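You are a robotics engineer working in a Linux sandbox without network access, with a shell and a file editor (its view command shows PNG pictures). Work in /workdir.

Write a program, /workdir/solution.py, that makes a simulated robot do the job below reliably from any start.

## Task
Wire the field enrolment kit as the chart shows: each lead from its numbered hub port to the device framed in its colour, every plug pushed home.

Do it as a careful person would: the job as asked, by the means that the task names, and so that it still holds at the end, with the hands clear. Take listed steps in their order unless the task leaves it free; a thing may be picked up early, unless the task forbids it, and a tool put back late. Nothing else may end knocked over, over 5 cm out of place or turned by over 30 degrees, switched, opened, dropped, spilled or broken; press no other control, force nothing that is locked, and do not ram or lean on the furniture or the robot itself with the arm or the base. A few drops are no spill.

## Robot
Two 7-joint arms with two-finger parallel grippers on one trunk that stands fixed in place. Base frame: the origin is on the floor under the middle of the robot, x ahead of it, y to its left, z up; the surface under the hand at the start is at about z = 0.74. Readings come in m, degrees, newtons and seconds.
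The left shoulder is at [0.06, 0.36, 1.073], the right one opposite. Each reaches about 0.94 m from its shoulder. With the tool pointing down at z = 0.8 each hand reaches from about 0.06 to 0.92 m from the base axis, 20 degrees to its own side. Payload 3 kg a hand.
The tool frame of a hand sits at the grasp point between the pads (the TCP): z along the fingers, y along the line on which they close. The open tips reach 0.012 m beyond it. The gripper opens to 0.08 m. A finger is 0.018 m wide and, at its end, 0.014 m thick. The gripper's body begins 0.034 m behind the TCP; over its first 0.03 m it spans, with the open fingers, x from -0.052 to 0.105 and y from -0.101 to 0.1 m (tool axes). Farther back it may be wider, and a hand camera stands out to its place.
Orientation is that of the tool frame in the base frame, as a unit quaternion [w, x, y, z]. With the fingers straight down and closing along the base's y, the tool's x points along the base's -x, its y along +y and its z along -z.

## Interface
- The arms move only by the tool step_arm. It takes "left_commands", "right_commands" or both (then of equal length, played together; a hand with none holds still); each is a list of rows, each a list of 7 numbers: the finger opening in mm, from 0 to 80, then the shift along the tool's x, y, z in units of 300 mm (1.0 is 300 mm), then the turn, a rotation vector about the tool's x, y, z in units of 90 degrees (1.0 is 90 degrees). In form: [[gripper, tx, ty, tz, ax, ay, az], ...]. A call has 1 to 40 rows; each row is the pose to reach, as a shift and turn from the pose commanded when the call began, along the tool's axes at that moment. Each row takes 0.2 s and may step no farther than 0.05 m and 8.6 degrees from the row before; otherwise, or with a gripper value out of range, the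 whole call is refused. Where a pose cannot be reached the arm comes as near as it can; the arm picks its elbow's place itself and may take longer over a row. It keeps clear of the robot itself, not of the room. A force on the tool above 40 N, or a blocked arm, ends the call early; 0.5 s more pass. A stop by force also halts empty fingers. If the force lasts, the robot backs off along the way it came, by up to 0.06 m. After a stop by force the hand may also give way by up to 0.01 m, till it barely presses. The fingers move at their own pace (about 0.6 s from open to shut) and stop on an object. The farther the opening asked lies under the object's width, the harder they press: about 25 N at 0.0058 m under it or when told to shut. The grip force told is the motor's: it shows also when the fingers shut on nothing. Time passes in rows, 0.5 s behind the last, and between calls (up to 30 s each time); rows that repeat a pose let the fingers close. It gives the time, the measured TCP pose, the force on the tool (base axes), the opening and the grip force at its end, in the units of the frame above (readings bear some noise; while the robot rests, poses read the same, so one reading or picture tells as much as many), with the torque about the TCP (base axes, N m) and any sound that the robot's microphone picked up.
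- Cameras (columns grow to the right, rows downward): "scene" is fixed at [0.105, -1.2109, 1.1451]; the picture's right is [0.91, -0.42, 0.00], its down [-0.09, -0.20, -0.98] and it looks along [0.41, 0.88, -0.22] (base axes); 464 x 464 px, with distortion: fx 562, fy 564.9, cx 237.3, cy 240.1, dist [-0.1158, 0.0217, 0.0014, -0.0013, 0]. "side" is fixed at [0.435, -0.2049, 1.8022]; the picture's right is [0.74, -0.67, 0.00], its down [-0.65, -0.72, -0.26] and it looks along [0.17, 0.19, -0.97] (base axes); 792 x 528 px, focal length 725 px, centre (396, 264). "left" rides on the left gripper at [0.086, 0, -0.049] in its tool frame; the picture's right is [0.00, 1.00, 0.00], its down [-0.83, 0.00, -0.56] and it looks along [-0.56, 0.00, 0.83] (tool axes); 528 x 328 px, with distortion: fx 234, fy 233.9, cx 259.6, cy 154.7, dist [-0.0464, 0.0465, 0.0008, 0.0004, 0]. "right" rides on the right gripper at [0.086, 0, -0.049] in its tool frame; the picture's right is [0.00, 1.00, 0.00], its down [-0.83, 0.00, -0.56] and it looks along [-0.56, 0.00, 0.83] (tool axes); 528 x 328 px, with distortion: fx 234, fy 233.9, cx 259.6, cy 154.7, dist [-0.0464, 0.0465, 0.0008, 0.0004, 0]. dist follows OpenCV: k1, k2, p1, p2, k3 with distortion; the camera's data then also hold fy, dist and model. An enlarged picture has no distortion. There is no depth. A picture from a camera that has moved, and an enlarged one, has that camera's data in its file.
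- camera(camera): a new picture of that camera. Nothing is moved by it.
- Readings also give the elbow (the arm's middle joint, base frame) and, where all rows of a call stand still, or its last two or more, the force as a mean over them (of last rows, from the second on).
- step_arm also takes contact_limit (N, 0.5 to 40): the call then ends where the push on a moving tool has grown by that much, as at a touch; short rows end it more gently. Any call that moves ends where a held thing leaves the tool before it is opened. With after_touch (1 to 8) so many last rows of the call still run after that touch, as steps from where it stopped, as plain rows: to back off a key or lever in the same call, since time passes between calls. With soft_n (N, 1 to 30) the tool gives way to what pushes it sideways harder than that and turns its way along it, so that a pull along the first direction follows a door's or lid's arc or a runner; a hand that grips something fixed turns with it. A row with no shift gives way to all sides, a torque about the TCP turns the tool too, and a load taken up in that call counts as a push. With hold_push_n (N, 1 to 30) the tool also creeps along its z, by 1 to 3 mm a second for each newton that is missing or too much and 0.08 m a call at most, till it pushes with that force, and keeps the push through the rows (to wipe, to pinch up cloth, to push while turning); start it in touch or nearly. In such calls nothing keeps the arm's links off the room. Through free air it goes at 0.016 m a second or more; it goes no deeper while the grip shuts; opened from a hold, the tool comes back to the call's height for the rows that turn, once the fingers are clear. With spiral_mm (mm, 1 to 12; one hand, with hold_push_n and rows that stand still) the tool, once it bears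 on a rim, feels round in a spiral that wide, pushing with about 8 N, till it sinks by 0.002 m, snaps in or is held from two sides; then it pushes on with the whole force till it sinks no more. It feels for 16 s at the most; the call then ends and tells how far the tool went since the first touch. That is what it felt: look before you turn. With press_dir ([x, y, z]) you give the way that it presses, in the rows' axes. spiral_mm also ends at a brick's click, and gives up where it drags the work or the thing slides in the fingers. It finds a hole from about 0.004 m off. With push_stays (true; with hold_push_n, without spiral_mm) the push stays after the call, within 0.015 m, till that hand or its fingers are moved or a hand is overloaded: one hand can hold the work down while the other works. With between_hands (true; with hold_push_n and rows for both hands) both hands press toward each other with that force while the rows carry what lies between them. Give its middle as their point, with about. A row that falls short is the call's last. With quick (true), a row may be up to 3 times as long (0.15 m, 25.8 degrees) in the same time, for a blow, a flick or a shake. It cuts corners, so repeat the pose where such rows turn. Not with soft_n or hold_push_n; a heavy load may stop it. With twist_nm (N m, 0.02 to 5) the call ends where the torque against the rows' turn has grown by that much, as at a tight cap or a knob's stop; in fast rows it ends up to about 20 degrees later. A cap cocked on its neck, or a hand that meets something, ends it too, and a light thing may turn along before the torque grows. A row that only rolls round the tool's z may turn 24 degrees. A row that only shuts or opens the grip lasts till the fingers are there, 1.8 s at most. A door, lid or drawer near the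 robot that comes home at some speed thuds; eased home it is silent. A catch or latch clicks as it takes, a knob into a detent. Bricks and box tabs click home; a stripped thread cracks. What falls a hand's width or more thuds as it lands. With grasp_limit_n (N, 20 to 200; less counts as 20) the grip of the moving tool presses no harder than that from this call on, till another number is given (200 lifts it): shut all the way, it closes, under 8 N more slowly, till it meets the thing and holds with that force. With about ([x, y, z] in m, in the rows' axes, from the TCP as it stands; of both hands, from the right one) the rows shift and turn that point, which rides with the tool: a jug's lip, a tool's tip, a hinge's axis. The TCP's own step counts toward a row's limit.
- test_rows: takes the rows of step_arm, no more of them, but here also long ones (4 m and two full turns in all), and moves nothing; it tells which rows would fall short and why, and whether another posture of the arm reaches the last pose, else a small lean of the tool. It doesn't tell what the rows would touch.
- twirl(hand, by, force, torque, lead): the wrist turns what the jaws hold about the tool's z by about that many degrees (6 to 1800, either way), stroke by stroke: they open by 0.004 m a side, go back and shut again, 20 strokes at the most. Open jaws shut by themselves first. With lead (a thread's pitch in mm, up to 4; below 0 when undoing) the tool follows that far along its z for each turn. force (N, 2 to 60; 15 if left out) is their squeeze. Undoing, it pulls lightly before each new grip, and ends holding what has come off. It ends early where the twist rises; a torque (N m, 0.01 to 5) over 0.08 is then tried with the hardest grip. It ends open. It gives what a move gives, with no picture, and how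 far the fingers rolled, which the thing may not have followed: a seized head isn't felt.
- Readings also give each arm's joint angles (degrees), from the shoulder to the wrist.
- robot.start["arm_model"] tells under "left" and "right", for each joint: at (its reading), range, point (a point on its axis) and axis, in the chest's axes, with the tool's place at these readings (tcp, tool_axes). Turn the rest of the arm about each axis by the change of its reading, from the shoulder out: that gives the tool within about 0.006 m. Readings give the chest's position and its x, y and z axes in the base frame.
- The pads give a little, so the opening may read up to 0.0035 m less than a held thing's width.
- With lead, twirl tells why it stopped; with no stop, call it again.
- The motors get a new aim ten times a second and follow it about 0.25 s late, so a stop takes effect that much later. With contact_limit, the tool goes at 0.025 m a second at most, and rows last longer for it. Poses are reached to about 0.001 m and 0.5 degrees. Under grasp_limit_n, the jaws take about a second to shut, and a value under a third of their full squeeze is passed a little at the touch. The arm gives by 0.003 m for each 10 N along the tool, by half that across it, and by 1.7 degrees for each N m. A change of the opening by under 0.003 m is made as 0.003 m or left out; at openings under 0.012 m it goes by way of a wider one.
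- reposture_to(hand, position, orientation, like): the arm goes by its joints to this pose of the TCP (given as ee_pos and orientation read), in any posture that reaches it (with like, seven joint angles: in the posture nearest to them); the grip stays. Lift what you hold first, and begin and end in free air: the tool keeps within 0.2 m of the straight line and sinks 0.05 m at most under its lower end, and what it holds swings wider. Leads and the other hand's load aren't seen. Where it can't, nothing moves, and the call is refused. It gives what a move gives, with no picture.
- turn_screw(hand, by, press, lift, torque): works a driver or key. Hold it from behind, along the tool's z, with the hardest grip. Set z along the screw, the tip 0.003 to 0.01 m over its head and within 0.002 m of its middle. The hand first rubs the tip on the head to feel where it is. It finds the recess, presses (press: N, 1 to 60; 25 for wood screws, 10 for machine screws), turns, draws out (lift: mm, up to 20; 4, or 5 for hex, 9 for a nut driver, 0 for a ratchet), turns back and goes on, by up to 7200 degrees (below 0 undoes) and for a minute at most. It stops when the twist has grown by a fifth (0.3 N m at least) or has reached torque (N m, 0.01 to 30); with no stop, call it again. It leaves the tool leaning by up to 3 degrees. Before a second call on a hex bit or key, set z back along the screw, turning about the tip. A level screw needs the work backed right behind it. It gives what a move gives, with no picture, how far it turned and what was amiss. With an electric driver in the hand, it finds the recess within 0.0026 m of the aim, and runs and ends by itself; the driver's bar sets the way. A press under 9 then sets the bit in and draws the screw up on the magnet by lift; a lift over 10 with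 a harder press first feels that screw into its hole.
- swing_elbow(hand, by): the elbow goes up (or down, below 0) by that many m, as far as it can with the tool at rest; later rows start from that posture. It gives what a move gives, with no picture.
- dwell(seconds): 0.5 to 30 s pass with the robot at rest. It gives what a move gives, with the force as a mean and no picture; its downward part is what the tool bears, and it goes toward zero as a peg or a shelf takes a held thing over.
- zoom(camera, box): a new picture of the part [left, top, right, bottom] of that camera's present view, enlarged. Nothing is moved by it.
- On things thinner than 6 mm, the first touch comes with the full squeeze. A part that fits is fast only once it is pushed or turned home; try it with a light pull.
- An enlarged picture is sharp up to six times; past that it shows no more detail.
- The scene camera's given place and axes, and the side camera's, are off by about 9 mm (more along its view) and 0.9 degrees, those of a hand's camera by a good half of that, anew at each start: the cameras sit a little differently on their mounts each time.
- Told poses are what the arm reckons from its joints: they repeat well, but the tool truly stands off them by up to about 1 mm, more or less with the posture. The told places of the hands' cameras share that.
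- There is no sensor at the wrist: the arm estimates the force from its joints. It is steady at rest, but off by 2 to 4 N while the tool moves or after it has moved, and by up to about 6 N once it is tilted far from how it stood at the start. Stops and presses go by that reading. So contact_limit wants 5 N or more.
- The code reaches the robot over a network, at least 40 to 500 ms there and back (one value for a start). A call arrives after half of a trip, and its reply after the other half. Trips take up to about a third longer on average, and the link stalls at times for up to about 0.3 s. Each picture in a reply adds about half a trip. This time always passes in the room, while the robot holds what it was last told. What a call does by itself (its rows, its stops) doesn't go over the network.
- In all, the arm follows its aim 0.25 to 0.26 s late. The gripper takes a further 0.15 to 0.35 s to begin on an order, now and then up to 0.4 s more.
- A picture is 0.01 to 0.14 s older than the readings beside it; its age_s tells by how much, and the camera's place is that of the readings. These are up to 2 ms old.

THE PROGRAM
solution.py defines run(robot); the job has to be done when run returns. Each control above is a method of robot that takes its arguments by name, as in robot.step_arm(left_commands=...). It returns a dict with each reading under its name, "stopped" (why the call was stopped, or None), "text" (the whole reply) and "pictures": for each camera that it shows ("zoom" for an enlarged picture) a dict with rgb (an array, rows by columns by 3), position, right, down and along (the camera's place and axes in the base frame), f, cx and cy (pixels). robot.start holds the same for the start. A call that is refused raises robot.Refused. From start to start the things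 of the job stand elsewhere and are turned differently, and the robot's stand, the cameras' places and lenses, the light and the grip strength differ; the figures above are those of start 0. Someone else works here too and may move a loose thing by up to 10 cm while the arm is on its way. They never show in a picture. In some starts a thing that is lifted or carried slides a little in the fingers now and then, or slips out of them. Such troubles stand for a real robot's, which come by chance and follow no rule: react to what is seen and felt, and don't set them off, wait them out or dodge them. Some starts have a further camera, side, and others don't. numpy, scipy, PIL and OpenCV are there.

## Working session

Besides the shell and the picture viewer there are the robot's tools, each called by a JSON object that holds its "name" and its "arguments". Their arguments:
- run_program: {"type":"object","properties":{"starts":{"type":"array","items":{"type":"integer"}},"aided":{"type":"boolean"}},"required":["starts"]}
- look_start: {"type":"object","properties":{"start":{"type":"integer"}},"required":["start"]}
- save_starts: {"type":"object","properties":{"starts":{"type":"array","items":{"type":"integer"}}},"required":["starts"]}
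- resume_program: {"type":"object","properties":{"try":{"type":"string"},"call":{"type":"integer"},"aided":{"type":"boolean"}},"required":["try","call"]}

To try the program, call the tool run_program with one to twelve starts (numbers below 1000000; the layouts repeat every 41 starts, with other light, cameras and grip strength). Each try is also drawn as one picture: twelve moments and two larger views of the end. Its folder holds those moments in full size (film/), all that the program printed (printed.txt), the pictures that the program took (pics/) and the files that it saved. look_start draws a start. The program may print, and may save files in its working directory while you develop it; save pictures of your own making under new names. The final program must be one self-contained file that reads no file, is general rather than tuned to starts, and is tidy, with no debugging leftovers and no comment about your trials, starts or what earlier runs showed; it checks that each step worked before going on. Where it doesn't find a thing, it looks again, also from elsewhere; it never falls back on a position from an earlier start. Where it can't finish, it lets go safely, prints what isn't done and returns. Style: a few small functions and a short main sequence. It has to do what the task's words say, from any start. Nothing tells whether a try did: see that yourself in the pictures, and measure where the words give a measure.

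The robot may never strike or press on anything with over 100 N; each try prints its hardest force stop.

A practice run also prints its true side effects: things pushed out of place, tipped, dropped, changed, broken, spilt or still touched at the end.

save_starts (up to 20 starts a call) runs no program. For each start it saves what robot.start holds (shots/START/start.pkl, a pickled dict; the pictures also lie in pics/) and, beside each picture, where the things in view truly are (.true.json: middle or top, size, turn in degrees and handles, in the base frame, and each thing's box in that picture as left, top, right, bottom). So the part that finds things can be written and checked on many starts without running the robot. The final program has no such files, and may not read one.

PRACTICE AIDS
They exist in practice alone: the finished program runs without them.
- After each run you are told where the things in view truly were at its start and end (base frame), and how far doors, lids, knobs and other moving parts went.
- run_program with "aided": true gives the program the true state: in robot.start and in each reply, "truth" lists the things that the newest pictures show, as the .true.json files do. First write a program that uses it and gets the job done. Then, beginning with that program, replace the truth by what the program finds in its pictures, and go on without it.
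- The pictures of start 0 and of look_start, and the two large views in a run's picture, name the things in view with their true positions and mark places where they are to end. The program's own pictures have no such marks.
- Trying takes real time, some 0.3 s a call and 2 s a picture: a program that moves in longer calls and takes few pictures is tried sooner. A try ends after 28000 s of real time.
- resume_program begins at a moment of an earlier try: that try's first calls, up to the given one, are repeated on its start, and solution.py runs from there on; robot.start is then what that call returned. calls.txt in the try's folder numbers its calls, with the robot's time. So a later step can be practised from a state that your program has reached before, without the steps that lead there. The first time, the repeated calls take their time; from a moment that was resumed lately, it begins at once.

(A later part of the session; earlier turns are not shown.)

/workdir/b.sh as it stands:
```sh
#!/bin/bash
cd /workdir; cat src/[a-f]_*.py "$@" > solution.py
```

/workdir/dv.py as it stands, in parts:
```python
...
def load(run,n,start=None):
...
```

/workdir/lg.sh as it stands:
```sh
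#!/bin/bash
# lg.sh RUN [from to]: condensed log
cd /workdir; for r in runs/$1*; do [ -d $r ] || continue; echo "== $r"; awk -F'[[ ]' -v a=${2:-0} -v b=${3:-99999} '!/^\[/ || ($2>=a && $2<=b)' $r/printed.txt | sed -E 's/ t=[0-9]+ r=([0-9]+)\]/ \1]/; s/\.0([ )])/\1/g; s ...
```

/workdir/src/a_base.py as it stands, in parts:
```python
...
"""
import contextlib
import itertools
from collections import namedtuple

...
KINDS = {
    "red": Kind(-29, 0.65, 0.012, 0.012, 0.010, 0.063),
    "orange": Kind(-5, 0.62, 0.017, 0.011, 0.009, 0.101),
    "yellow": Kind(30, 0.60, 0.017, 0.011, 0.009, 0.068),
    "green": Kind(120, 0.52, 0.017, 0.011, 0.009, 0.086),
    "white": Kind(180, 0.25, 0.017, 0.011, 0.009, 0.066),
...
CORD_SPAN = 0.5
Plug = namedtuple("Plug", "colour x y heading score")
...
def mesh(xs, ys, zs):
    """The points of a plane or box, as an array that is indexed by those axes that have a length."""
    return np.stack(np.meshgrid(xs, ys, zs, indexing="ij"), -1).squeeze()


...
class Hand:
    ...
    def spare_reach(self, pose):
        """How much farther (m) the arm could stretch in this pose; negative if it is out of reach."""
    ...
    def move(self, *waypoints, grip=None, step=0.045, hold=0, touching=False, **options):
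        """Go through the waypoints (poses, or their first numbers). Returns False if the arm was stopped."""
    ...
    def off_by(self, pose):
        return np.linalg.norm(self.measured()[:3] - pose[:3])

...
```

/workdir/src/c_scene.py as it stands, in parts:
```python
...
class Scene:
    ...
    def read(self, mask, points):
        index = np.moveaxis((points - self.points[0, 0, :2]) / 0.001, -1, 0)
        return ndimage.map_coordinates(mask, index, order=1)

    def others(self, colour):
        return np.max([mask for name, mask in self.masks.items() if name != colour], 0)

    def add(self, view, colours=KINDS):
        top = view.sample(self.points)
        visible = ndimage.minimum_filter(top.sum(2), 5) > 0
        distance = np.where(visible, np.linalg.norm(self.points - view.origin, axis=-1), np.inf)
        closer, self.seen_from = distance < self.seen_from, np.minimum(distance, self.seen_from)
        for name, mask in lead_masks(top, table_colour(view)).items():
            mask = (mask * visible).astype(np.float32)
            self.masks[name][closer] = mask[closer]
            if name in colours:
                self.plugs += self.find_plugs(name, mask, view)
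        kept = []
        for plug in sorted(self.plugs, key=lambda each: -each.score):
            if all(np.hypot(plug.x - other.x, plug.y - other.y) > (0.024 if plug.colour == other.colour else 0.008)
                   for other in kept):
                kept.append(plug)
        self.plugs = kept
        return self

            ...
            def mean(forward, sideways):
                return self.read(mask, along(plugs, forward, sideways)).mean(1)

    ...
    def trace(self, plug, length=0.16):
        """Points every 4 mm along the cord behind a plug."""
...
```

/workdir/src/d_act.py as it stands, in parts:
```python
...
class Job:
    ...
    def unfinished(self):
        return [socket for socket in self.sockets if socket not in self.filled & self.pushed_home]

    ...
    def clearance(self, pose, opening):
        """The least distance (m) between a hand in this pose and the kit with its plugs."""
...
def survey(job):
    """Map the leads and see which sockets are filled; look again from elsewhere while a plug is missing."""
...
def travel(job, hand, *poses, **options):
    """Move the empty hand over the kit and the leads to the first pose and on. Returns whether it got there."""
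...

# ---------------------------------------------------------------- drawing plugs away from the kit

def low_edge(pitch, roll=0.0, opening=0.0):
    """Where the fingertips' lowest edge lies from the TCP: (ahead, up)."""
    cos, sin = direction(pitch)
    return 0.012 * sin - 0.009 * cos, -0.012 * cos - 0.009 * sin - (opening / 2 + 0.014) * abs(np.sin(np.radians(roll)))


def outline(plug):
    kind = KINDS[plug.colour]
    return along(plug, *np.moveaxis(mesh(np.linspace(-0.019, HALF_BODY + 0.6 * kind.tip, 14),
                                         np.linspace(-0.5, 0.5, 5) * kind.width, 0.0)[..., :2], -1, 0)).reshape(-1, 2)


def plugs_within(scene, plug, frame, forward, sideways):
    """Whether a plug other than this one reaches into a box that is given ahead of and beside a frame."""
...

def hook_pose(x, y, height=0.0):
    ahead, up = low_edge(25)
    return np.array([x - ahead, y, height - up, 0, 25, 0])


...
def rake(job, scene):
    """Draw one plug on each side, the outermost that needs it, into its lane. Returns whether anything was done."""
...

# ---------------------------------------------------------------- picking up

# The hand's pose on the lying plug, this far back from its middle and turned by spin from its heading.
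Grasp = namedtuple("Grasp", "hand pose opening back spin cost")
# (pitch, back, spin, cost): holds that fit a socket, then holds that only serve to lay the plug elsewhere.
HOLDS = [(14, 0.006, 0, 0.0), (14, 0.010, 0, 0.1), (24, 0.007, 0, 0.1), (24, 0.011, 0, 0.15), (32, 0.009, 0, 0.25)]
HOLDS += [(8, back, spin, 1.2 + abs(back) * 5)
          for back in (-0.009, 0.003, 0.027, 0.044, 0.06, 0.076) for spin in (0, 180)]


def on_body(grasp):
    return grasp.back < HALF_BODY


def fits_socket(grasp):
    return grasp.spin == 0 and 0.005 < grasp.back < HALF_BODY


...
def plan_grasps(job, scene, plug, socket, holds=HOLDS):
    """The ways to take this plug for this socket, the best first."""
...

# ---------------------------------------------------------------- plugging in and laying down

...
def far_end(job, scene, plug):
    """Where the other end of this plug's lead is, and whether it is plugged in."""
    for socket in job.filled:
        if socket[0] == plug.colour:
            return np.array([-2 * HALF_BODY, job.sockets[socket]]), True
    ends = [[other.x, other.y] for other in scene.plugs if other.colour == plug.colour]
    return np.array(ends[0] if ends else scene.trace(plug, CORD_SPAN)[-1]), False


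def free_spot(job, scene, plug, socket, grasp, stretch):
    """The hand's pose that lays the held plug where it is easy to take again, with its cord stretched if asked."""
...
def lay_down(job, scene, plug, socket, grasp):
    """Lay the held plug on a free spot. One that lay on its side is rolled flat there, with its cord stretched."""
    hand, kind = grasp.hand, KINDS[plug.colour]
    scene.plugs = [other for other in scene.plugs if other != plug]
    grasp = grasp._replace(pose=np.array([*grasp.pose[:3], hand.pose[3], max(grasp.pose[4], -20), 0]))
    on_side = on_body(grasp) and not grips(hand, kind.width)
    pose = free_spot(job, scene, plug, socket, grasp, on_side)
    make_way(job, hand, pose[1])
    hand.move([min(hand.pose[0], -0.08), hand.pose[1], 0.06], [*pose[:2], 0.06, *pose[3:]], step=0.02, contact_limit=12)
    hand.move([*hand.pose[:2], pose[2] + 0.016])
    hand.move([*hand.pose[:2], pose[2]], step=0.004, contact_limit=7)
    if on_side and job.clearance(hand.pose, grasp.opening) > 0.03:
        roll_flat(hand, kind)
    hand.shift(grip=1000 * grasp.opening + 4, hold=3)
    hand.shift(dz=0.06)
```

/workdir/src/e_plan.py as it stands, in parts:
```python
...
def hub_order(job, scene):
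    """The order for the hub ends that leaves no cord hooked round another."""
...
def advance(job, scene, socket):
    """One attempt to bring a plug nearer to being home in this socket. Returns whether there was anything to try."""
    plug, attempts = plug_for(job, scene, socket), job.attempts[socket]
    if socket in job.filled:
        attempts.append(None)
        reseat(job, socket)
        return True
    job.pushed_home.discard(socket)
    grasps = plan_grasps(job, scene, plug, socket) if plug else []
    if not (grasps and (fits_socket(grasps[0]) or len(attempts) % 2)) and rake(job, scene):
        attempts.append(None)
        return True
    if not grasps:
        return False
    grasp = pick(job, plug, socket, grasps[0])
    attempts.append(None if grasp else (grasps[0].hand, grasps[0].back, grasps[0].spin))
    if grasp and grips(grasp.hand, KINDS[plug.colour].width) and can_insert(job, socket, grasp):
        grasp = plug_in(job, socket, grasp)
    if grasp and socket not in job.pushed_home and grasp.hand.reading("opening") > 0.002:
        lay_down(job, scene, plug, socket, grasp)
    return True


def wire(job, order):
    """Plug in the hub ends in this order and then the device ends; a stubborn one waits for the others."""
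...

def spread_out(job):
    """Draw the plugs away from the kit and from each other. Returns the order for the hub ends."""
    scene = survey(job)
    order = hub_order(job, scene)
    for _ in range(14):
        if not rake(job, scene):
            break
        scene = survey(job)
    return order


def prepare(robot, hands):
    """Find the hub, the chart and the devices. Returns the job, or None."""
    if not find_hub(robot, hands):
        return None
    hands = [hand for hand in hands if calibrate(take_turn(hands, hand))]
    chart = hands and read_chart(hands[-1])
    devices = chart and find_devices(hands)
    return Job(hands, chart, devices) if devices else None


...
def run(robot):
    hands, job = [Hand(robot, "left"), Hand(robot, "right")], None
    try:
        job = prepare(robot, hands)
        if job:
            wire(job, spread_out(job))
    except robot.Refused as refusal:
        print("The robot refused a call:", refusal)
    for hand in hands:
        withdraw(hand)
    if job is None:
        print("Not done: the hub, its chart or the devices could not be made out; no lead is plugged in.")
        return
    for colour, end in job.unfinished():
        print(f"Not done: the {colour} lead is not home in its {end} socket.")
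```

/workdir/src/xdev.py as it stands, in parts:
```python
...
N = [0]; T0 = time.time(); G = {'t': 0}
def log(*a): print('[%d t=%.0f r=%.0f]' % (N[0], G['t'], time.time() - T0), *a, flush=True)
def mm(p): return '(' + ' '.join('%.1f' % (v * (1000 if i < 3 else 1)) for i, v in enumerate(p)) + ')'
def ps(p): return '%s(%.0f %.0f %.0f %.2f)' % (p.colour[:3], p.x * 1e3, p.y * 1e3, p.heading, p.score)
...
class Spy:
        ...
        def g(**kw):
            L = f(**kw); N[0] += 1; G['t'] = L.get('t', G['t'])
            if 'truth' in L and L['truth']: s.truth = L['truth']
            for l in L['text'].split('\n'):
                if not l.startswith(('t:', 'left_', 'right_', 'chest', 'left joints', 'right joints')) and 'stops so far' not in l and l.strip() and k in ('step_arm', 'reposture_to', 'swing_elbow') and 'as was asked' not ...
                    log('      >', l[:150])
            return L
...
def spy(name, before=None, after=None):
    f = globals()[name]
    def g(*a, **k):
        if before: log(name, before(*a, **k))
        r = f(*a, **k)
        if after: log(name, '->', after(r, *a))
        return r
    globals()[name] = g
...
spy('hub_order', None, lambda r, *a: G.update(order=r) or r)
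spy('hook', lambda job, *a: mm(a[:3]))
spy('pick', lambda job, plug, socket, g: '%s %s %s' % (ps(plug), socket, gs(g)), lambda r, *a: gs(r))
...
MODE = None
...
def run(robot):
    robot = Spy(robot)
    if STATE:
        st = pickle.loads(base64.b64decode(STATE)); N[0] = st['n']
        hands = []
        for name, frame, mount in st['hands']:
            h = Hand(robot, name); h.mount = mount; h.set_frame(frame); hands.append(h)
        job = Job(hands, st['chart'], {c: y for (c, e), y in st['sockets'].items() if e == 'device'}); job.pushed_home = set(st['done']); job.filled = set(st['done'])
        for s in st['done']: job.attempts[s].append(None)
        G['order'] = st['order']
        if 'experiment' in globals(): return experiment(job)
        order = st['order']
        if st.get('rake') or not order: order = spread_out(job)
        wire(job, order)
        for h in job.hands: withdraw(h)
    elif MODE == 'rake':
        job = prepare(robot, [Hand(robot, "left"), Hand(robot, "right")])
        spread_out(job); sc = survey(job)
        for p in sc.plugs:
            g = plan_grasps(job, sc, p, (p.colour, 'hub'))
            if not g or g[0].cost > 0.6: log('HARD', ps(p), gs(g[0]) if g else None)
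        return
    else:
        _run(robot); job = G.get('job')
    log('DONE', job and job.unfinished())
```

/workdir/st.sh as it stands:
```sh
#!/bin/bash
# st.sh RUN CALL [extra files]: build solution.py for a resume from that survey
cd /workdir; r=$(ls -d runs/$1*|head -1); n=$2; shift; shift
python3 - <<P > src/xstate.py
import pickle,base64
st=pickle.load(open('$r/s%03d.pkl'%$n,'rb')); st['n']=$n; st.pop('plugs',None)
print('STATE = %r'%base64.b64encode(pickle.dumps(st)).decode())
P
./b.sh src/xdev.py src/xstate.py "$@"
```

View /workdir/v/a.png

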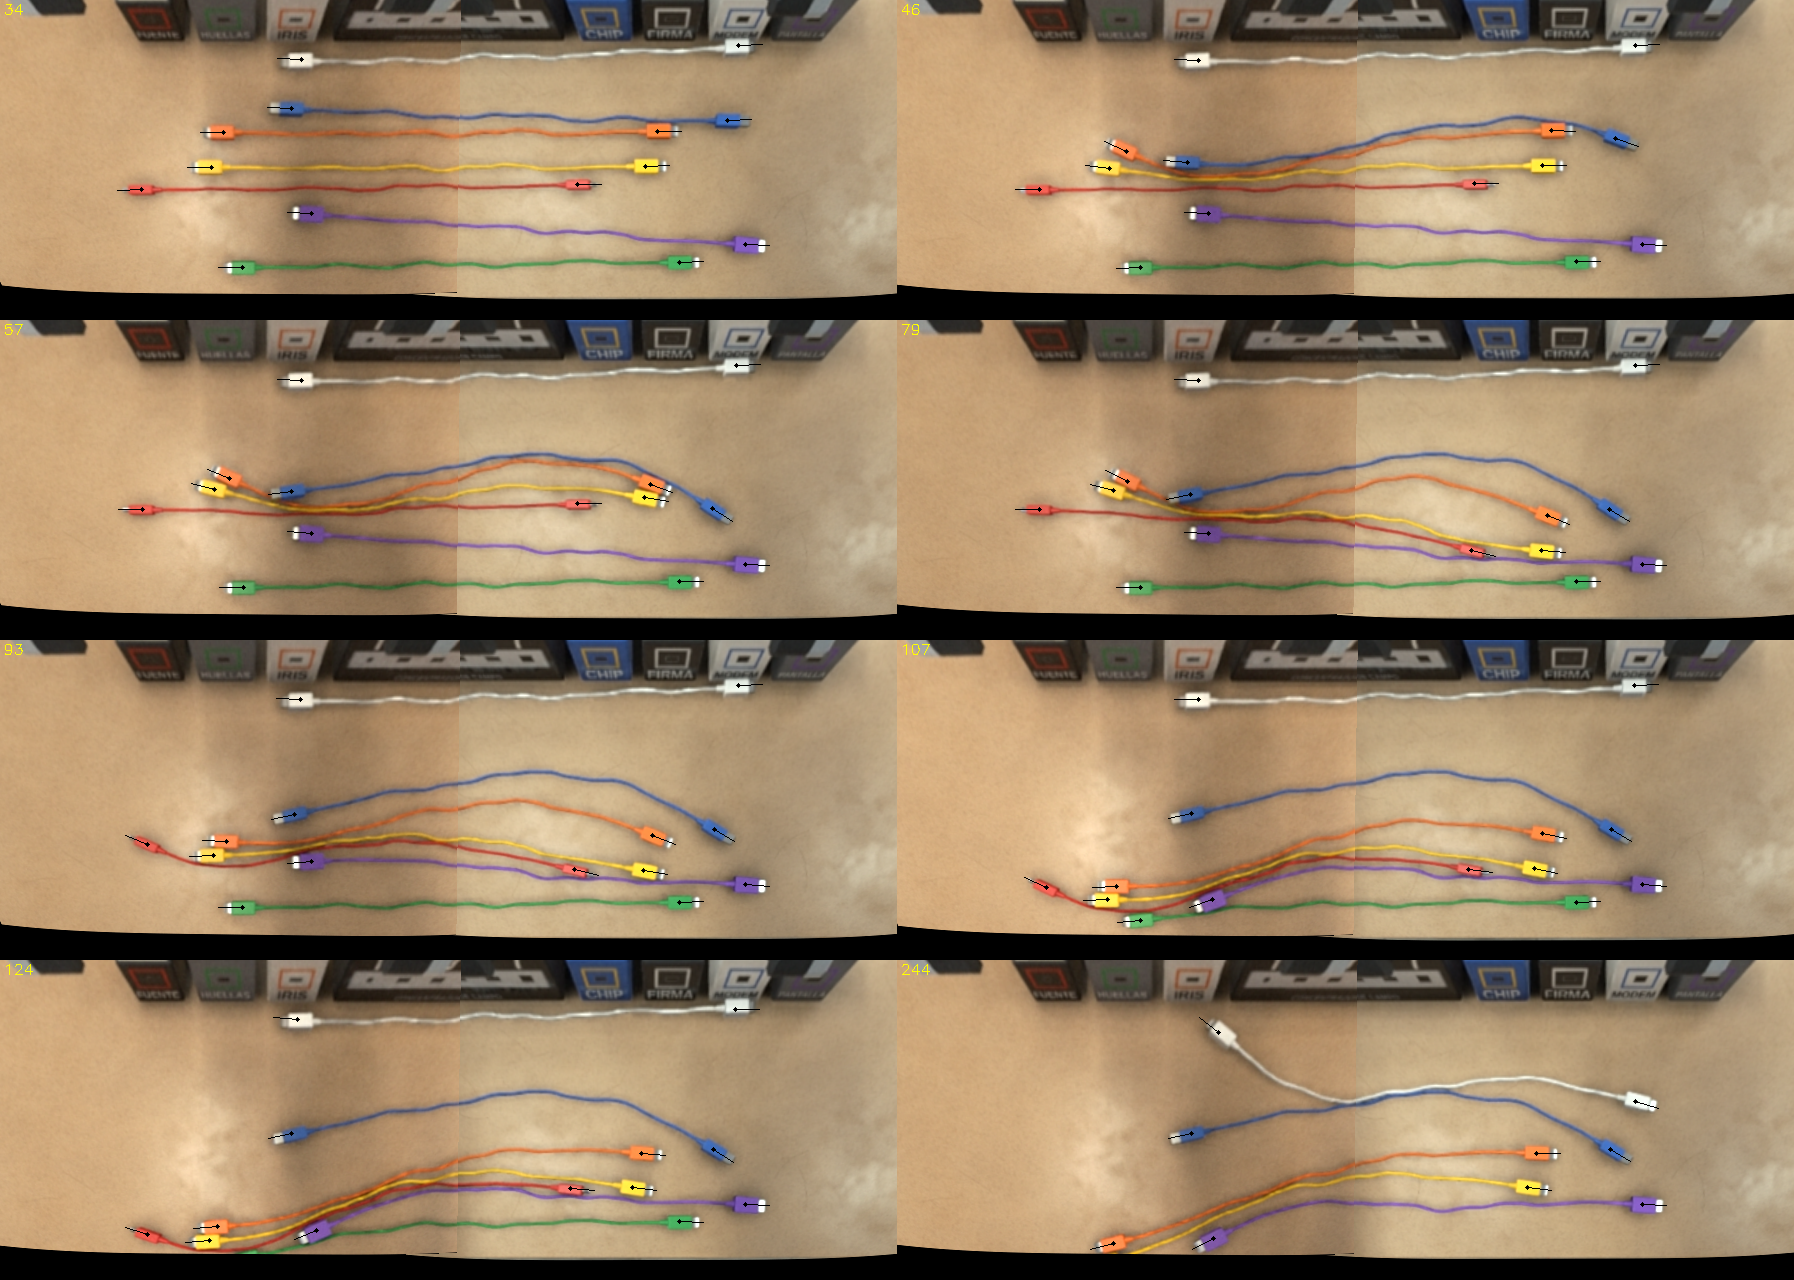

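```bash
cd /workdir && rm -rf src_v2 && cp -r src src_v2 && python3 - <<'E'
def sub(f,a,b):
    s=open(f).read(); assert s.count(a)==1,(f,a,s.count(a)); open(f,'w').write(s.replace(a,b))
s=open('src/d_act.py').read()
# geometry helpers stay before picking; sliding goes after picking
a=s.index('# ---------------------------------------------------------------- drawing plugs away'); b=s.index('def low_edge(')
s=s[:a]+'# ---------------------------------------------------------------- picking up\n\n@@GRASP\n\n'+s[b:]
a=s.index('def hook_pose('); b=s.index('# ---------------------------------------------------------------- picking up',a)
c=s.index('def on_body(')
head=s[b:c].split('\n\n',1)[1].rstrip()+'\n'
s=s[:a]+s[c:]
s=s.replace('@@GRASP',head)
new='''# ---------------------------------------------------------------- getting at plugs that lie awkwardly

def fingertip_pose(x, y, height, pitch):
    """The hand's pose with the low edge of the shut fingers at this point."""
    ahead, up = low_edge(pitch)
    return np.array([x - ahead, y, height - up, 0, pitch, 0])


def plan_press(job, scene, plug):
    """The pose in which the shut fingers bear on this plug's top, as flat and as fully as there is room; or None."""
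    options = []
    for pitch, short, aside in itertools.product((3, 10, 18, 25, 32), np.arange(-0.004, 0.0085, 0.001),
                                                 (0.0, -0.008, 0.008, -0.016, 0.016)):
        x = plug.x - short + (-0.009 if pitch <= 10 else 0.002)
        options.append((0.01 * pitch + 40 * abs(short) + 10 * abs(aside), x, plug.y + aside, pitch))
    for _, x, y, pitch in sorted(options):
        pose = fingertip_pose(x, y, KINDS[plug.colour].height, pitch)
        if (job.clearance(pose, 0) > 0.001 and any(hand.spare_reach(pose) > 0 for hand in job.hands)
                and not plugs_within(scene, plug, Plug("", x, y, 0, 0), (-0.001, 0.019 - 0.0004 * pitch), (-0.014, 0.014))):
            return pose
    return None


def plan_slide(job, scene, plug, socket, press, holds):
    """The shift (x, y), first along the kit and then across, to the nearest place where the plug can be taken."""
    (anchor, plugged), cords, options = far_end(job, scene, plug), scene.others(plug.colour), []
    (near, far), (right, left) = np.percentile(outline(plug), [0, 100], axis=0).T + [0.002, -0.002]
    for x, dy in itertools.product(np.append(np.arange(-0.114, -0.26, -0.012), min(plug.x, -0.114)),
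                                   0.012 * np.arange(-7, 8)):
        ploughed = scene.read(cords, mesh(np.linspace(plug.x, x, 60), plug.y + dy, 0.0)[:, :2]).mean()
        if np.hypot(x - plug.x, dy) > 0.011 and (not plugged or np.hypot(*(anchor - [x, plug.y + dy])) < CORD_SPAN):
            options.append((abs(x - plug.x) * (1 + 3 * ploughed) + abs(dy), x - plug.x, dy))
    origin = Plug("", 0, 0, 0, 0)
    for _, dx, dy in sorted(options):
        legs = [((near + min(dx, 0), far + max(dx, 0)), (right + dy - 0.004, left + dy + 0.004))] * (abs(dx) > 0.003)
        legs += [((near, far), (right + min(dy, 0), left + max(dy, 0)))] * (dy != 0)
        if (not any(plugs_within(scene, plug, origin, *leg) for leg in legs)
                and all(job.clearance(press + [0, part * dy, 0, 0, 0, 0], 0) > 0.001 for part in (0.5, 1))):
            rest = scene.without(plug)
            if plan_grasps(job, rest, plug._replace(x=plug.x + dx, y=plug.y + dy), socket, holds):
                return dx, dy
    return None


def slide(job, press, dx, dy):
    """Press on a plug and slide it, a little too far and back, which leaves room beside the cords it has pushed."""
    hand, up = max(job.hands, key=lambda each: each.spare_reach(press)), np.array([0, 0, 0.001, 0, 0, 0])
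    if (travel(job, hand, press + 45 * up, press + 12 * up, grip=0)
            and not hand.move(press - 3 * up, step=0.004, contact_limit=7)):
        start = hand.pose[:3] - [0, 0, 0.002]
        hand.move(start, start + [0, dy, 0], start + [dx - 0.012 * (dx < -0.003), dy, 0], start + [dx, dy, 0],
                  step=0.01, touching=True)
    hand.move(hand.pose[:3] + [0, 0, 0.01], hand.pose[:3] + [-0.005, 0, 0.05])


def plan_hook(job, scene, plug):
    """The pose nearest to a plug in which the shut fingers fit between its cord and the kit, or None."""
    cord = scene.trace(plug, 0.45)
    for y in cord[4:-4:2, 1]:
        x = cord[np.abs(cord[:, 1] - y) < 0.016, 0].max() + 0.0045
        pose = fingertip_pose(x, y, 0.0003, 25)
        if (job.clearance(pose, 0) > 0.001 and x > -0.1
                and not plugs_within(scene, plug, Plug("", x, y, 0, 0), (-0.06, 0.02), (-0.018, 0.018))):
            return pose
    return None


def hook(job, landing):
    """Set the shut fingers down behind a cord and draw it away from the kit."""
    hand, up = max(job.hands, key=lambda each: each.spare_reach(landing)), np.array([0, 0, 0.001, 0, 0, 0])
    if travel(job, hand, landing + 50 * up, landing + 15 * up, grip=0):
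        hand.move(landing, step=0.004, contact_limit=7)
    if hand.off_by(landing) < 0.007:
        hand.move(landing[:3] - [0.006, 0, 0], landing[:3] - [0.05, 0, 0], step=0.015)
    hand.move(hand.pose[:3] + [0, 0, 0.01], hand.pose[:3] + [-0.005, 0, 0.05])


def free_up(job, scene, plug, holds):
    """Move a plug to where one of these holds fits it, or at least nearer to that. Returns whether it was tried."""
    socket = next(socket for socket in job.sockets if socket[0] == plug.colour and socket not in job.filled)
    twins = [other for other in scene.plugs if other.colour == plug.colour and other != plug and other.x > -0.06]
    for each in [plug] + twins * (plug.x > -0.06):
        press = plan_press(job, scene, each)
        shift = press is not None and plan_slide(job, scene, each, socket, press, holds)
        if shift:
            slide(job, press, *shift)
            return True
        landing = plan_hook(job, scene, each) if each.x > -0.06 else None
        if landing is not None:
            hook(job, landing)
            return True
    return False


'''
a=s.index('# ---------------------------------------------------------------- plugging in and laying down')
s=s[:a]+new+s[a:]
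s=s.replace('''    scene.plugs = [other for other in scene.plugs if other != plug]
    grasp = grasp._replace(pose=np.array([*grasp.pose[:3], hand.pose[3]''','''    grasp = grasp._replace(pose=np.array([*grasp.pose[:3], hand.pose[3]''')
s=s.replace('pose = free_spot(job, scene, plug, socket, grasp, on_side)','pose = free_spot(job, scene.without(plug), plug, socket, grasp, on_side)')
s=s.replace('for other in scene.plugs if other.colour == plug.colour]\n    return np.array(ends','for other in scene.plugs if other.colour == plug.colour and other != plug]\n    return np.array(ends')
open('src/d_act.py','w').write(s)
sub('src/c_scene.py','''    def add(self, view, colours=KINDS):''','''    def without(self, plug):
        rest = copy.copy(self)
        rest.plugs = [other for other in self.plugs if other != plug]
        return rest

    def add(self, view):''')
sub('src/c_scene.py','''            if name in colours:
                self.plugs +=''','''            self.plugs +=''')
sub('src/a_base.py','import contextlib\n','import contextlib\nimport copy\n')
sub('src/e_plan.py','''    grasps = plan_grasps(job, scene, plug, socket) if plug else []
    if not (grasps and (fits_socket(grasps[0]) or len(attempts) % 2)) and rake(job, scene):
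        attempts.append(None)
        return True
    if not grasps:
        return False
''','''    if plug is None:
        return False
    grasps = plan_grasps(job, scene, plug, socket)
    awkward = [other for other in scene.plugs
               if other != plug and other.x > -0.07 and abs(other.y - job.sockets[socket]) < 0.06 and len(attempts) < 4]
    if not grasps or (not fits_socket(grasps[0]) and len(attempts) % 2 == 0):
        awkward.insert(0, plug)
    if any(free_up(job, scene, each, HOLDS[:2] if grasps and each == plug else BODY_HOLDS) for each in awkward):
        attempts.append(None)
        return True
    if not grasps:
        return False
''')
sub('src/d_act.py','''for spin in (0, 180)]
''','''for spin in (0, 180)]
BODY_HOLDS = [HOLDS[0], (8, 0.003, 180, 1.2)]
''')
s=open('src/e_plan.py').read()
a=s.index('def spread_out('); b=s.index('def prepare(')
s=s[:a]+s[b:]
s=s.replace('wire(job, spread_out(job))','wire(job, hub_order(job, survey(job)))')
open('src/e_plan.py','w').write(s)
# dev
sub('src/xdev.py',"def log(*a): print('[%d t=%.0f r=%.0f]' % (N[0], G['t'], time.time() - T0), *a, flush=True)","def log(*a):\n    with open('log.txt', 'a') as f: print('[%d t=%.0f r=%.0f]' % (N[0], G['t'], time.time() - T0), *a, file=f)")
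sub('src/xdev.py',"spy('hook', lambda job, *a: mm(a[:3]))","spy('hook', lambda job, a: mm(a))\nspy('slide', lambda job, a, dx, dy: mm(a) + ' by ' + mm([dx, dy]))")
sub('src/xdev.py',"if st.get('rake') or not order: order = spread_out(job)","if not order: order = hub_order(job, survey(job))")
s=open('src/xdev.py').read()
a=s.index("    elif MODE == 'rake':"); b=s.index("    else:\n        _run")
s=s[:a]+s[b:]
s=s.replace("    log('DONE', job and job.unfinished())","    log('DONE', job and job.unfinished()); print('DONE', job and job.unfinished())")
open('src/xdev.py','w').write(s)
sub('lg.sh','$r/printed.txt','$([ -f $r/log.txt ] && echo $r/log.txt || echo $r/printed.txt)')
E
sed -n '/picking up/,/^def outline/p' src/d_act.py; ./b.sh; python3 - <<'E'
from dv import *
import time
for run in ('020_start3','020_start4','020_start10','020_start11','020_start13','020_start16'):
    n=int(sorted(glob.glob('runs/'+run+'/s[0-9]*.pkl'))[0][-7:-4])
    job,sc,views=load(run,n); print(run)
    for p in sorted(sc.plugs,key=lambda p:(p.y<0,-p.x)):
        if p.score<.68: continue
        s=(p.colour,'hub'); g=S.plan_grasps(job,sc,p,s)
        if g and S.fits_socket(g[0]): continue
        t=time.time(); pr=S.plan_press(job,sc,p); sh=pr is not None and S.plan_slide(job,sc,p,s,pr,S.BODY_HOLDS); h=S.plan_hook(job,sc,p) if not sh else None
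        f=lambda a: None if a is None or a is False else (np.array(a)*([1e3,1e3,1e3,1,1,1][:len(a)])).round().astype(int).tolist()
        print('  %s %.0f %.0f %.0f'%(p.colour,p.x*1e3,p.y*1e3,p.heading),'press',f(pr),'shift',f(sh),'hook',f(h),'%.1fs'%(time.time()-t))
E
```

```text
# ---------------------------------------------------------------- picking up

# The hand's pose on the lying plug, this far back from its middle and turned by spin from its heading.
Grasp = namedtuple("Grasp", "hand pose opening back spin cost")
# (pitch, back, spin, cost): holds that fit a socket, then holds that only serve to lay the plug elsewhere.
HOLDS = [(14, 0.006, 0, 0.0), (14, 0.010, 0, 0.1), (24, 0.007, 0, 0.1), (24, 0.011, 0, 0.15), (32, 0.009, 0, 0.25)]
HOLDS += [(8, back, spin, 1.2 + abs(back) * 5)
          for back in (-0.009, 0.003, 0.027, 0.044, 0.06, 0.076) for spin in (0, 180)]
BODY_HOLDS = [HOLDS[0], (8, 0.003, 180, 1.2)]


def low_edge(pitch, roll=0.0, opening=0.0):
    """Where the fingertips' lowest edge lies from the TCP: (ahead, up)."""
    cos, sin = direction(pitch)
    return 0.012 * sin - 0.009 * cos, -0.012 * cos - 0.009 * sin - (opening / 2 + 0.014) * abs(np.sin(np.radians(roll)))


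def outline(plug):
020_start3Traceback (most recent call last):
  File "<stdin>", line 10, in <module>
  File "/workdir/solution.py", line 774, in plan_slide
    legs = [((near + min(dx, 0), far + max(dx, 0)), (right + dy - 0.004, left + dy + 0.004))] * (abs(dx) > 0.003)
           ~~~~~~~~~~~~~~~~~~~~~~~~~~~~~~~~~~~~~~~~~~~~~~~~~~~~~~~~~~~~~~~~~~~~~~~~~~~~~~~~~~~^~~~~~~~~~~~~~~~~~~
TypeError: can't multiply sequence by non-int of type 'numpy.bool'
```

```bash
cd /workdir && python3 - <<'E'
def sub(f,a,b):
    s=open(f).read(); assert s.count(a)==1,(f,a,s.count(a)); open(f,'w').write(s.replace(a,b))
sub('src/d_act.py','''        legs = [((near + min(dx, 0), far + max(dx, 0)), (right + dy - 0.004, left + dy + 0.004))] * (abs(dx) > 0.003)
        legs += [((near, far), (right + min(dy, 0), left + max(dy, 0)))] * (dy != 0)
''','''        legs = [((near, far), (right + min(dy, 0), left + max(dy, 0)))] if dy else []
        legs.append(((near + min(dx, 0), far + max(dx, 0)), (right + dy - 0.004, left + dy + 0.004)))
''')
sub('src/d_act.py','''    twins = [other for other in scene.plugs if other.colour == plug.colour and other != plug and other.x > -0.06]
    for each in [plug] + twins * (plug.x > -0.06):
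''','''    twins = [other for other in scene.without(plug).plugs if other.colour == plug.colour and min(other.x, plug.x) > -0.06]
    for each in [plug] + twins:
''')
E
cat > t_slide.py <<'E'
from dv import *
import time,sys
for run in sys.argv[1:]:
    n=int(sorted(glob.glob('runs/'+run+'/s[0-9]*.pkl'))[0][-7:-4])
    job,sc,views=load(run,n); print(run)
    for p in sorted(sc.plugs,key=lambda p:(p.y<0,-p.x)):
        if p.score<.68: continue
        s=(p.colour,'hub'); g=S.plan_grasps(job,sc,p,s)
        if g and S.fits_socket(g[0]): continue
        t=time.time(); pr=S.plan_press(job,sc,p); sh=pr is not None and S.plan_slide(job,sc,p,s,pr,S.BODY_HOLDS); h=S.plan_hook(job,sc,p) if not sh else None
        f=lambda a: None if a is None or a is False else (np.array(a)*([1e3,1e3,1e3,1,1,1][:len(a)])).round().astype(int).tolist()
        print('  %s %.0f %.0f %.0f'%(p.colour,p.x*1e3,p.y*1e3,p.heading),'press',f(pr),'shift',f(sh),'hook',f(h),'%.1fs'%(time.time()-t))
E
./b.sh; python3 t_slide.py 020_start3 020_start4 020_start10 020_start11 020_start13 020_start16
```

```text
020_start3
  blue -14 301 89 press [-15, 301, 28, 0, 32, 0] shift None hook None 0.5s
  white -50 370 84 press [-51, 370, 23, 0, 3, 0] shift [-64, 0] hook None 0.0s
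  blue -9 -244 -84 press [-15, -244, 26, 0, 10, 0] shift [-105, 0] hook None 0.0s
  white -70 -177 -92 press [-71, -177, 23, 0, 3, 0] shift [-44, 0] hook None 0.0s
  orange -72 -344 -82 press [-73, -344, 23, 0, 3, 0] shift [-42, 0] hook None 0.0s
020_start4
  white -25 183 87 press [-22, 183, 26, 0, 32, 0] shift [-89, -36] hook None 0.1s
  blue -86 196 87 press [-86, 196, 25, 0, 3, 0] shift [-28, 0] hook None 0.0s
  white -7 -363 -88 press [-15, -363, 24, 0, 10, 0] shift None hook None 0.4s
  blue -100 -349 -89 press [-101, -349, 25, 0, 3, 0] shift [-14, 0] hook None 0.0s
020_start10
  white -15 236 87 press None shift None hook [-14, -195, 15, 0, 25, 0] 0.1s
  orange -50 351 81 press [-50, 351, 23, 0, 3, 0] shift [-64, 0] hook None 0.0s
  blue -95 195 87 press [-96, 195, 25, 0, 3, 0] shift [-19, 0] hook None 0.0s
  yellow -154 271 90 press [-155, 271, 23, 0, 3, 0] shift [16, 0] hook None 0.0s
  red -185 271 90 press [-186, 271, 24, 0, 3, 0] shift [-1, -12] hook None 0.0s
  white -23 -308 -88 press [-26, -308, 24, 0, 10, 0] shift [-91, 0] hook None 0.0s
  yellow -154 -273 -89 press [-154, -273, 23, 0, 3, 0] shift [0, 12] hook None 0.0s
  red -185 -273 -90 press [-186, -273, 24, 0, 3, 0] shift [0, -12] hook None 0.0s
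020_start11
  orange -22 169 87 press [-21, 169, 26, 0, 32, 0] shift [-92, -48] hook None 0.1s
  white -62 242 90 press [-63, 242, 23, 0, 3, 0] shift [-52, 0] hook None 0.0s
  blue -100 172 85 press [-100, 172, 25, 0, 3, 0] shift [-14, 0] hook None 0.0s
  orange -16 -373 -90 press [-18, -373, 24, 0, 10, 0] shift None hook [-14, -262, 15, 0, 25, 0] 0.4s
  yellow -33 -196 -83 press [-33, -196, 23, 0, 3, 0] shift [-81, 0] hook None 0.0s
  blue -100 -370 -92 press [-100, -370, 25, 0, 3, 0] shift [-14, -36] hook None 0.1s
020_start13
  white -23 245 89 press [-21, 245, 26, 0, 32, 0] shift [-91, 60] hook None 0.1s
  blue -73 260 90 press [-74, 260, 25, 0, 3, 0] shift [-41, 0] hook None 0.0s
  white -23 -299 -91 press [-24, -299, 23, 0, 3, 0] shift [-91, 72] hook None 0.1s
  orange -41 -183 -84 press [-42, -183, 23, 0, 3, 0] shift [-73, 0] hook None 0.0s
  blue -85 -278 -77 press [-86, -278, 25, 0, 3, 0] shift [-29, 0] hook None 0.0s
020_start16
  blue -18 367 85 press [-20, 367, 25, 0, 3, 0] shift [-96, 60] hook None 0.1s
  white -55 197 90 press [-56, 197, 23, 0, 3, 0] shift [-59, -12] hook None 0.0s
  blue -16 -179 -82 press [-18, -187, 26, 0, 10, 0] shift [-98, -24] hook None 0.1s
  white -32 -358 -88 press [-34, -358, 24, 0, 10, 0] shift [-82, 0] hook None 0.0s
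```

```bash
cd /workdir && python3 - <<'E'
s=open('src/d_act.py').read()
a=s.index('def plan_slide('); b=s.index('def slide(')
s=s[:a]+'''def plan_slide(job, scene, plug, socket, press, holds):
    """The shift (x, y), first along the kit and then across, to the nearest place where the plug can be taken."""
    (anchor, plugged), cords, rest = far_end(job, scene, plug), scene.others(plug.colour), scene.without(plug)
    (near, far), (right, left) = np.percentile(outline(plug), [0, 100], axis=0).T + [0.002, -0.002]
    room, options = KINDS[plug.colour].width / 2 + 0.021, []

    def path_is_free(dx, dy):
        legs = [((near, far), (right + min(dy, 0), left + max(dy, 0)))] if dy else []
        legs.append(((near + min(dx, 0), far + max(dx, 0)), (right + dy - 0.004, left + dy + 0.004)))
        return (not any(plugs_within(rest, plug, Plug("", 0, 0, 0, 0), *leg) for leg in legs)
                and all(job.clearance(press + [0, part * dy, 0, 0, 0, 0], 0) > 0.001 for part in (0.5, 1)))

    for x, dy in itertools.product(np.append(np.arange(-0.114, -0.26, -0.012), min(plug.x, -0.114)),
                                   0.012 * np.arange(-7, 8)):
        ploughed = scene.read(cords, mesh(np.linspace(plug.x, x, 60), plug.y + dy, 0.0)[:, :2]).mean()
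        if np.hypot(x - plug.x, dy) > 0.011 and (not plugged or np.hypot(*(anchor - [x, plug.y + dy])) < CORD_SPAN):
            options.append((abs(x - plug.x) * (1 + 3 * ploughed) + abs(dy), x - plug.x, dy))
    for _, dx, dy in sorted(options) if press[4] <= 10 else []:
        goal = plug._replace(x=plug.x + dx, y=plug.y + dy)
        if (path_is_free(dx, dy) and not plugs_within(rest, goal, goal, (-0.018, 0.012), (-room, room))
                and plan_grasps(job, rest, goal, socket, holds)):
            return dx, dy
    return (-0.025, 0.0) if plug.x > -0.05 and path_is_free(-0.03, 0.0) else None


'''+s[b:]
s=s.replace('''    twins = [other for other in scene.without(plug).plugs if other.colour == plug.colour and min(other.x, plug.x) > -0.06]
    for each in [plug] + twins:
''','''    hindering = [other for other in scene.without(plug).plugs if min(other.x, plug.x) > -0.1
                 and (other.colour == plug.colour or abs(other.y - plug.y) < 0.05)]
    for each in [plug] + hindering:
        socket = next(socket for socket in job.sockets if socket[0] == each.colour and socket not in job.filled)
''').replace('''    socket = next(socket for socket in job.sockets if socket[0] == plug.colour and socket not in job.filled)
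''','').replace("landing = plan_hook(job, scene, each) if each.x > -0.06 else None","landing = plan_hook(job, scene, each) if press is None and each.x > -0.06 else None")
s=s.replace("start + [dx - 0.012 * (dx < -0.003), dy, 0]","start + [dx - 0.012 * (dx < -0.026), dy, 0]")
open('src/d_act.py','w').write(s)
s=open('src/e_plan.py').read()
s=s.replace('< 15]','< 24]').replace('// 5)','// 8)')
open('src/e_plan.py','w').write(s)
E
cat > src/exp4.py <<'E'

def experiment(job):
    for k in range(9):
        scene = survey(job)
        near = [p for p in scene.plugs if p.x > -0.1 and p.colour in COLOURS]
        if not any(free_up(job, scene, p, BODY_HOLDS) for p in sorted(near, key=lambda p: -p.x)): break
COLOURS = ('white', 'blue')
E
./b.sh; python3 t_slide.py 020_start3 020_start4 020_start10 | cut -c1-120; ./st.sh 020_start3 34 src/exp4.py; python3 -c "import solution"
```

```text
020_start3
  blue -14 301 89 press [-15, 301, 28, 0, 32, 0] shift [-25, 0] hook None 0.1s
  white -50 370 84 press [-51, 370, 23, 0, 3, 0] shift [-64, 0] hook None 0.0s
  blue -9 -244 -84 press [-15, -244, 26, 0, 10, 0] shift [-105, -48] hook None 0.1s
  white -70 -177 -92 press [-71, -177, 23, 0, 3, 0] shift [-44, 0] hook None 0.0s
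  orange -72 -344 -82 press [-73, -344, 23, 0, 3, 0] shift [-42, 0] hook None 0.0s
020_start4
  white -25 183 87 press [-22, 183, 26, 0, 32, 0] shift [-25, 0] hook None 0.0s
  blue -86 196 87 press [-86, 196, 25, 0, 3, 0] shift [-28, 0] hook None 0.0s
  white -7 -363 -88 press [-15, -363, 24, 0, 10, 0] shift [-25, 0] hook None 0.5s
  blue -100 -349 -89 press [-101, -349, 25, 0, 3, 0] shift [-14, 0] hook None 0.0s
020_start10
  white -15 236 87 press None shift None hook [-14, -195, 15, 0, 25, 0] 0.1s
  orange -50 351 81 press [-50, 351, 23, 0, 3, 0] shift [-64, 0] hook None 0.0s
  blue -95 195 87 press [-96, 195, 25, 0, 3, 0] shift [-19, 0] hook None 0.0s
  yellow -154 271 90 press [-155, 271, 23, 0, 3, 0] shift [16, 0] hook None 0.0s
  red -185 271 90 press [-186, 271, 24, 0, 3, 0] shift [0, -36] hook None 0.1s
  white -23 -308 -88 press [-26, -308, 24, 0, 10, 0] shift [-91, 0] hook None 0.0s
  yellow -154 -273 -89 press [-154, -273, 23, 0, 3, 0] shift [16, 0] hook None 0.0s
  red -185 -273 -90 press [-186, -273, 24, 0, 3, 0] shift [-13, 0] hook None 0.0s
```

{"name": "resume_program", "arguments": {"try": "020_start3", "call": 34}}

```text
start 3: the program ran to its end; ended at 220 s after 76 calls; force stops 0; side effects: none; picture: runs/021_start3/film.png
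truly, at the start (base frame, m): red lead middle [0.55, 0.051, 0.743]; red plug middle [0.549, 0.323, 0.746], turned -4.0 degrees; red plug middle [0.549, -0.222, 0.746], turned 180.0 degrees; green lead middle [0.461, 0.057, 0.743]; green plug middle [0.466, 0.33, 0.745], turned -1.0 degrees; green plug middle [0.457, -0.215, 0.745], turned 179.0 degrees; orange lead middle [0.638, -0.022, 0.743]; orange plug middle [0.623, 0.25, 0.745], turned 1.0 degrees; orange plug middle [0.662, -0.294, 0.745], turned -175.0 degrees; yellow lead middle [0.598, 0.078, 0.743]; yellow plug middle [0.611, 0.35, 0.745], turned -3.0 degrees; yellow plug middle [0.586, -0.194, 0.745], turned 177.0 degrees; white lead middle [0.672, 0.145, 0.743]; white plug middle [0.682, 0.418, 0.745], turned -2.0 degrees; white plug middle [0.663, -0.127, 0.745], turned 178.0 degrees; blue lead middle [0.72, 0.078, 0.743]
truly, at the end (base frame, m): red lead middle [0.55, 0.051, 0.743]; red plug middle [0.549, 0.323, 0.746], turned -4.0 degrees; red plug middle [0.549, -0.222, 0.746], turned 180.0 degrees; green lead middle [0.461, 0.057, 0.743]; green plug middle [0.466, 0.33, 0.745], turned -1.0 degrees; green plug middle [0.457, -0.215, 0.745], turned 179.0 degrees; orange lead middle [0.638, -0.022, 0.743]; orange plug middle [0.623, 0.25, 0.745], turned 1.0 degrees; orange plug middle [0.662, -0.294, 0.745], turned -175.0 degrees; yellow lead middle [0.598, 0.078, 0.743]; yellow plug middle [0.611, 0.35, 0.745], turned -3.0 degrees; yellow plug middle [0.586, -0.194, 0.745], turned 177.0 degrees; white lead middle [0.671, 0.145, 0.743]; white plug middle [0.682, 0.418, 0.745], turned -4.0 degrees; white plug middle [0.663, -0.127, 0.745], turned 178.0 degrees; blue lead middle [0.709, 0.036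, 0.743]
```

```bash
cd /workdir && W=220 ./lg.sh 021 | grep -v '      >' ; python3 sv.py 021 2 0.8
```

```text
== runs/021_start3
[38 64] survey -> 14: blu(-14 301 89 0.94) whi(-50 370 84 0.93) ora(-111 198 90 0.93) yel(-124 298 86 0.89) pur(-165 346 94 0.96) red(-185 272 85 0.76) gre(-269 280 90 0.97) blu(-9 -244 -84 0.75) whi(-70 -177 -92 0.93) o
[38 64] slide (-15.2 -244.3 26.4 0 10 0) by (-105 -36)
[40 71] r to (-15.2 -244.3 23.4 0 10 0) at (-14.8 -245.1 26.3 -0 9.9 0) F [-0. -0. 2.] op 0 STOP
[41 81] r to (-119.8 -281.1 24.3) at (-120.1 -280.8 23.6 -0 9.9 -0.1) F [-0. 0. 1.] op 0 
[49 96] survey -> 14: blu(-15 289 86 0.93) blu(-12 -258 -90 0.88)
[49 96] slide (-15.6 -258 26.4 0 10 0) by (-101.7 -36)
[52 107] r to (-15.6 -258 23.4 0 10 0) at (-16.1 -257.9 26.5 -0.1 9.9 -0.1) F [-0. -0. 1.] op 0 STOP
[53 116] r to (-117.7 -293.9 24.5) at (-117.6 -293.8 23.9 -0 9.9 0) F [-2. 0. 0.] op 0 
[58 126] survey -> 14: blu(-13 274 86 0.93) blu(-21 -272 -90 0.93)
[58 126] slide (-15.1 274 27.9 0 32 0) by (-25 0)
[60 133] l to (-15.1 274 24.9 0 32 0) at (-14.7 273.9 28.3 0.1 32 -0.1) F [ 2. 4. -2.] op 0 STOP
[61 138] l to (-39.7 273.9 26.3) at (-40 274.5 26 0.1 32 -0) F [ 2. 4. -2.] op 0 
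[66 146] survey -> 14: 
[66 146] slide (-15.7 273.7 27.9 0 32 0) by (-25 0)
[68 153] l to (-15.7 273.7 24.9 0 32 0) at (-15.6 273.5 28.1 -0.1 32 0.1) F [ 1. 3. -3.] op 0 STOP
[69 159] l to (-40.6 273.5 26.1) at (-40.9 272.8 26 -0.1 32 0.1) F [ 2. 3. -2.] op 0 
[74 167] survey -> 14: blu(-21 274 89 0.91)
[74 167] slide (-21.3 -272.3 25.5 0 3 0) by (-93.3 -12)
[76 174] r to (-21.3 -272.3 22.5 0 3 0) at (-20.8 -272.2 25.8 0.3 3.2 -0.1) F [-0. 0. 1.] op 0 STOP
[77 185] r to (-114.1 -284.2 23.8) at (-114.9 -283.8 23.8 0.3 3.2 -0.1) F [-0. 0. -0.] op 0 
[82 193] survey -> 14: blu(-21 264 90 0.89) blu(-61 -278 -102 0.95)
[82 193] slide (-18.1 264 27.9 0 32 0) by (-25 0)
[84 200] l to (-18.1 264 24.9 0 32 0) at (-18.3 263.6 28.3 -0.1 32.2 -0.2) F [ 1. 3. -1.] op 0 STOP
[85 205] l to (-43.3 263.6 26.3) at (-43.2 263.7 26.6 -0.1 32.2 -0.2) F [ 2. 1. -2.] op 0 
[90 213] survey -> 14: blu(-28 264 92 0.89)
[90 213] slide (-22.6 264 27.7 0 25 0) by (-25 0)
[92 220] l to (-22.6 264 24.7 0 25 0) at (-22.9 263.9 28 0.2 25 0.3) F [ 0. 3. -2.] op 0 STOP
[93 228] l to (-47.9 263.9 26) at (-46.8 264 29.3 0 25.3 0.1) F [4. 0. 4.] op 0 
[98 239] survey -> 14: blu(-43 263 97 0.89)
[98 239] slide (-45.6 263.3 26.4 0 10 0) by (-70.7 -12)
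[100 247] l to (-45.6 263.3 23.4 0 10 0) at (-45.7 262.6 26.5 -0.2 10 0) F [ 1. 2. -0.] op 0 STOP
[101 257] l to (-116.4 250.6 24.5) at (-116 250.7 24.4 -0.2 10 0) F [-0. 2. 0.] op 0 
[106 266] survey -> 14: blu(-44 258 98 0.90) blu(-62 -281 -102 0.94)
[106 266] slide (-46.6 257.7 26.4 0 10 0) by (-69.7 -12)
[108 273] l to (-46.6 257.7 23.4 0 10 0) at (-45.7 257.4 26.5 0.1 9.9 0.1) F [-0. 2. 3.] op 0 STOP
[109 286] l to (-115.4 245.4 24.5) at (-116 246 24.3 0.1 9.9 0.1) F [-0. 2. 1.] op 0 
```

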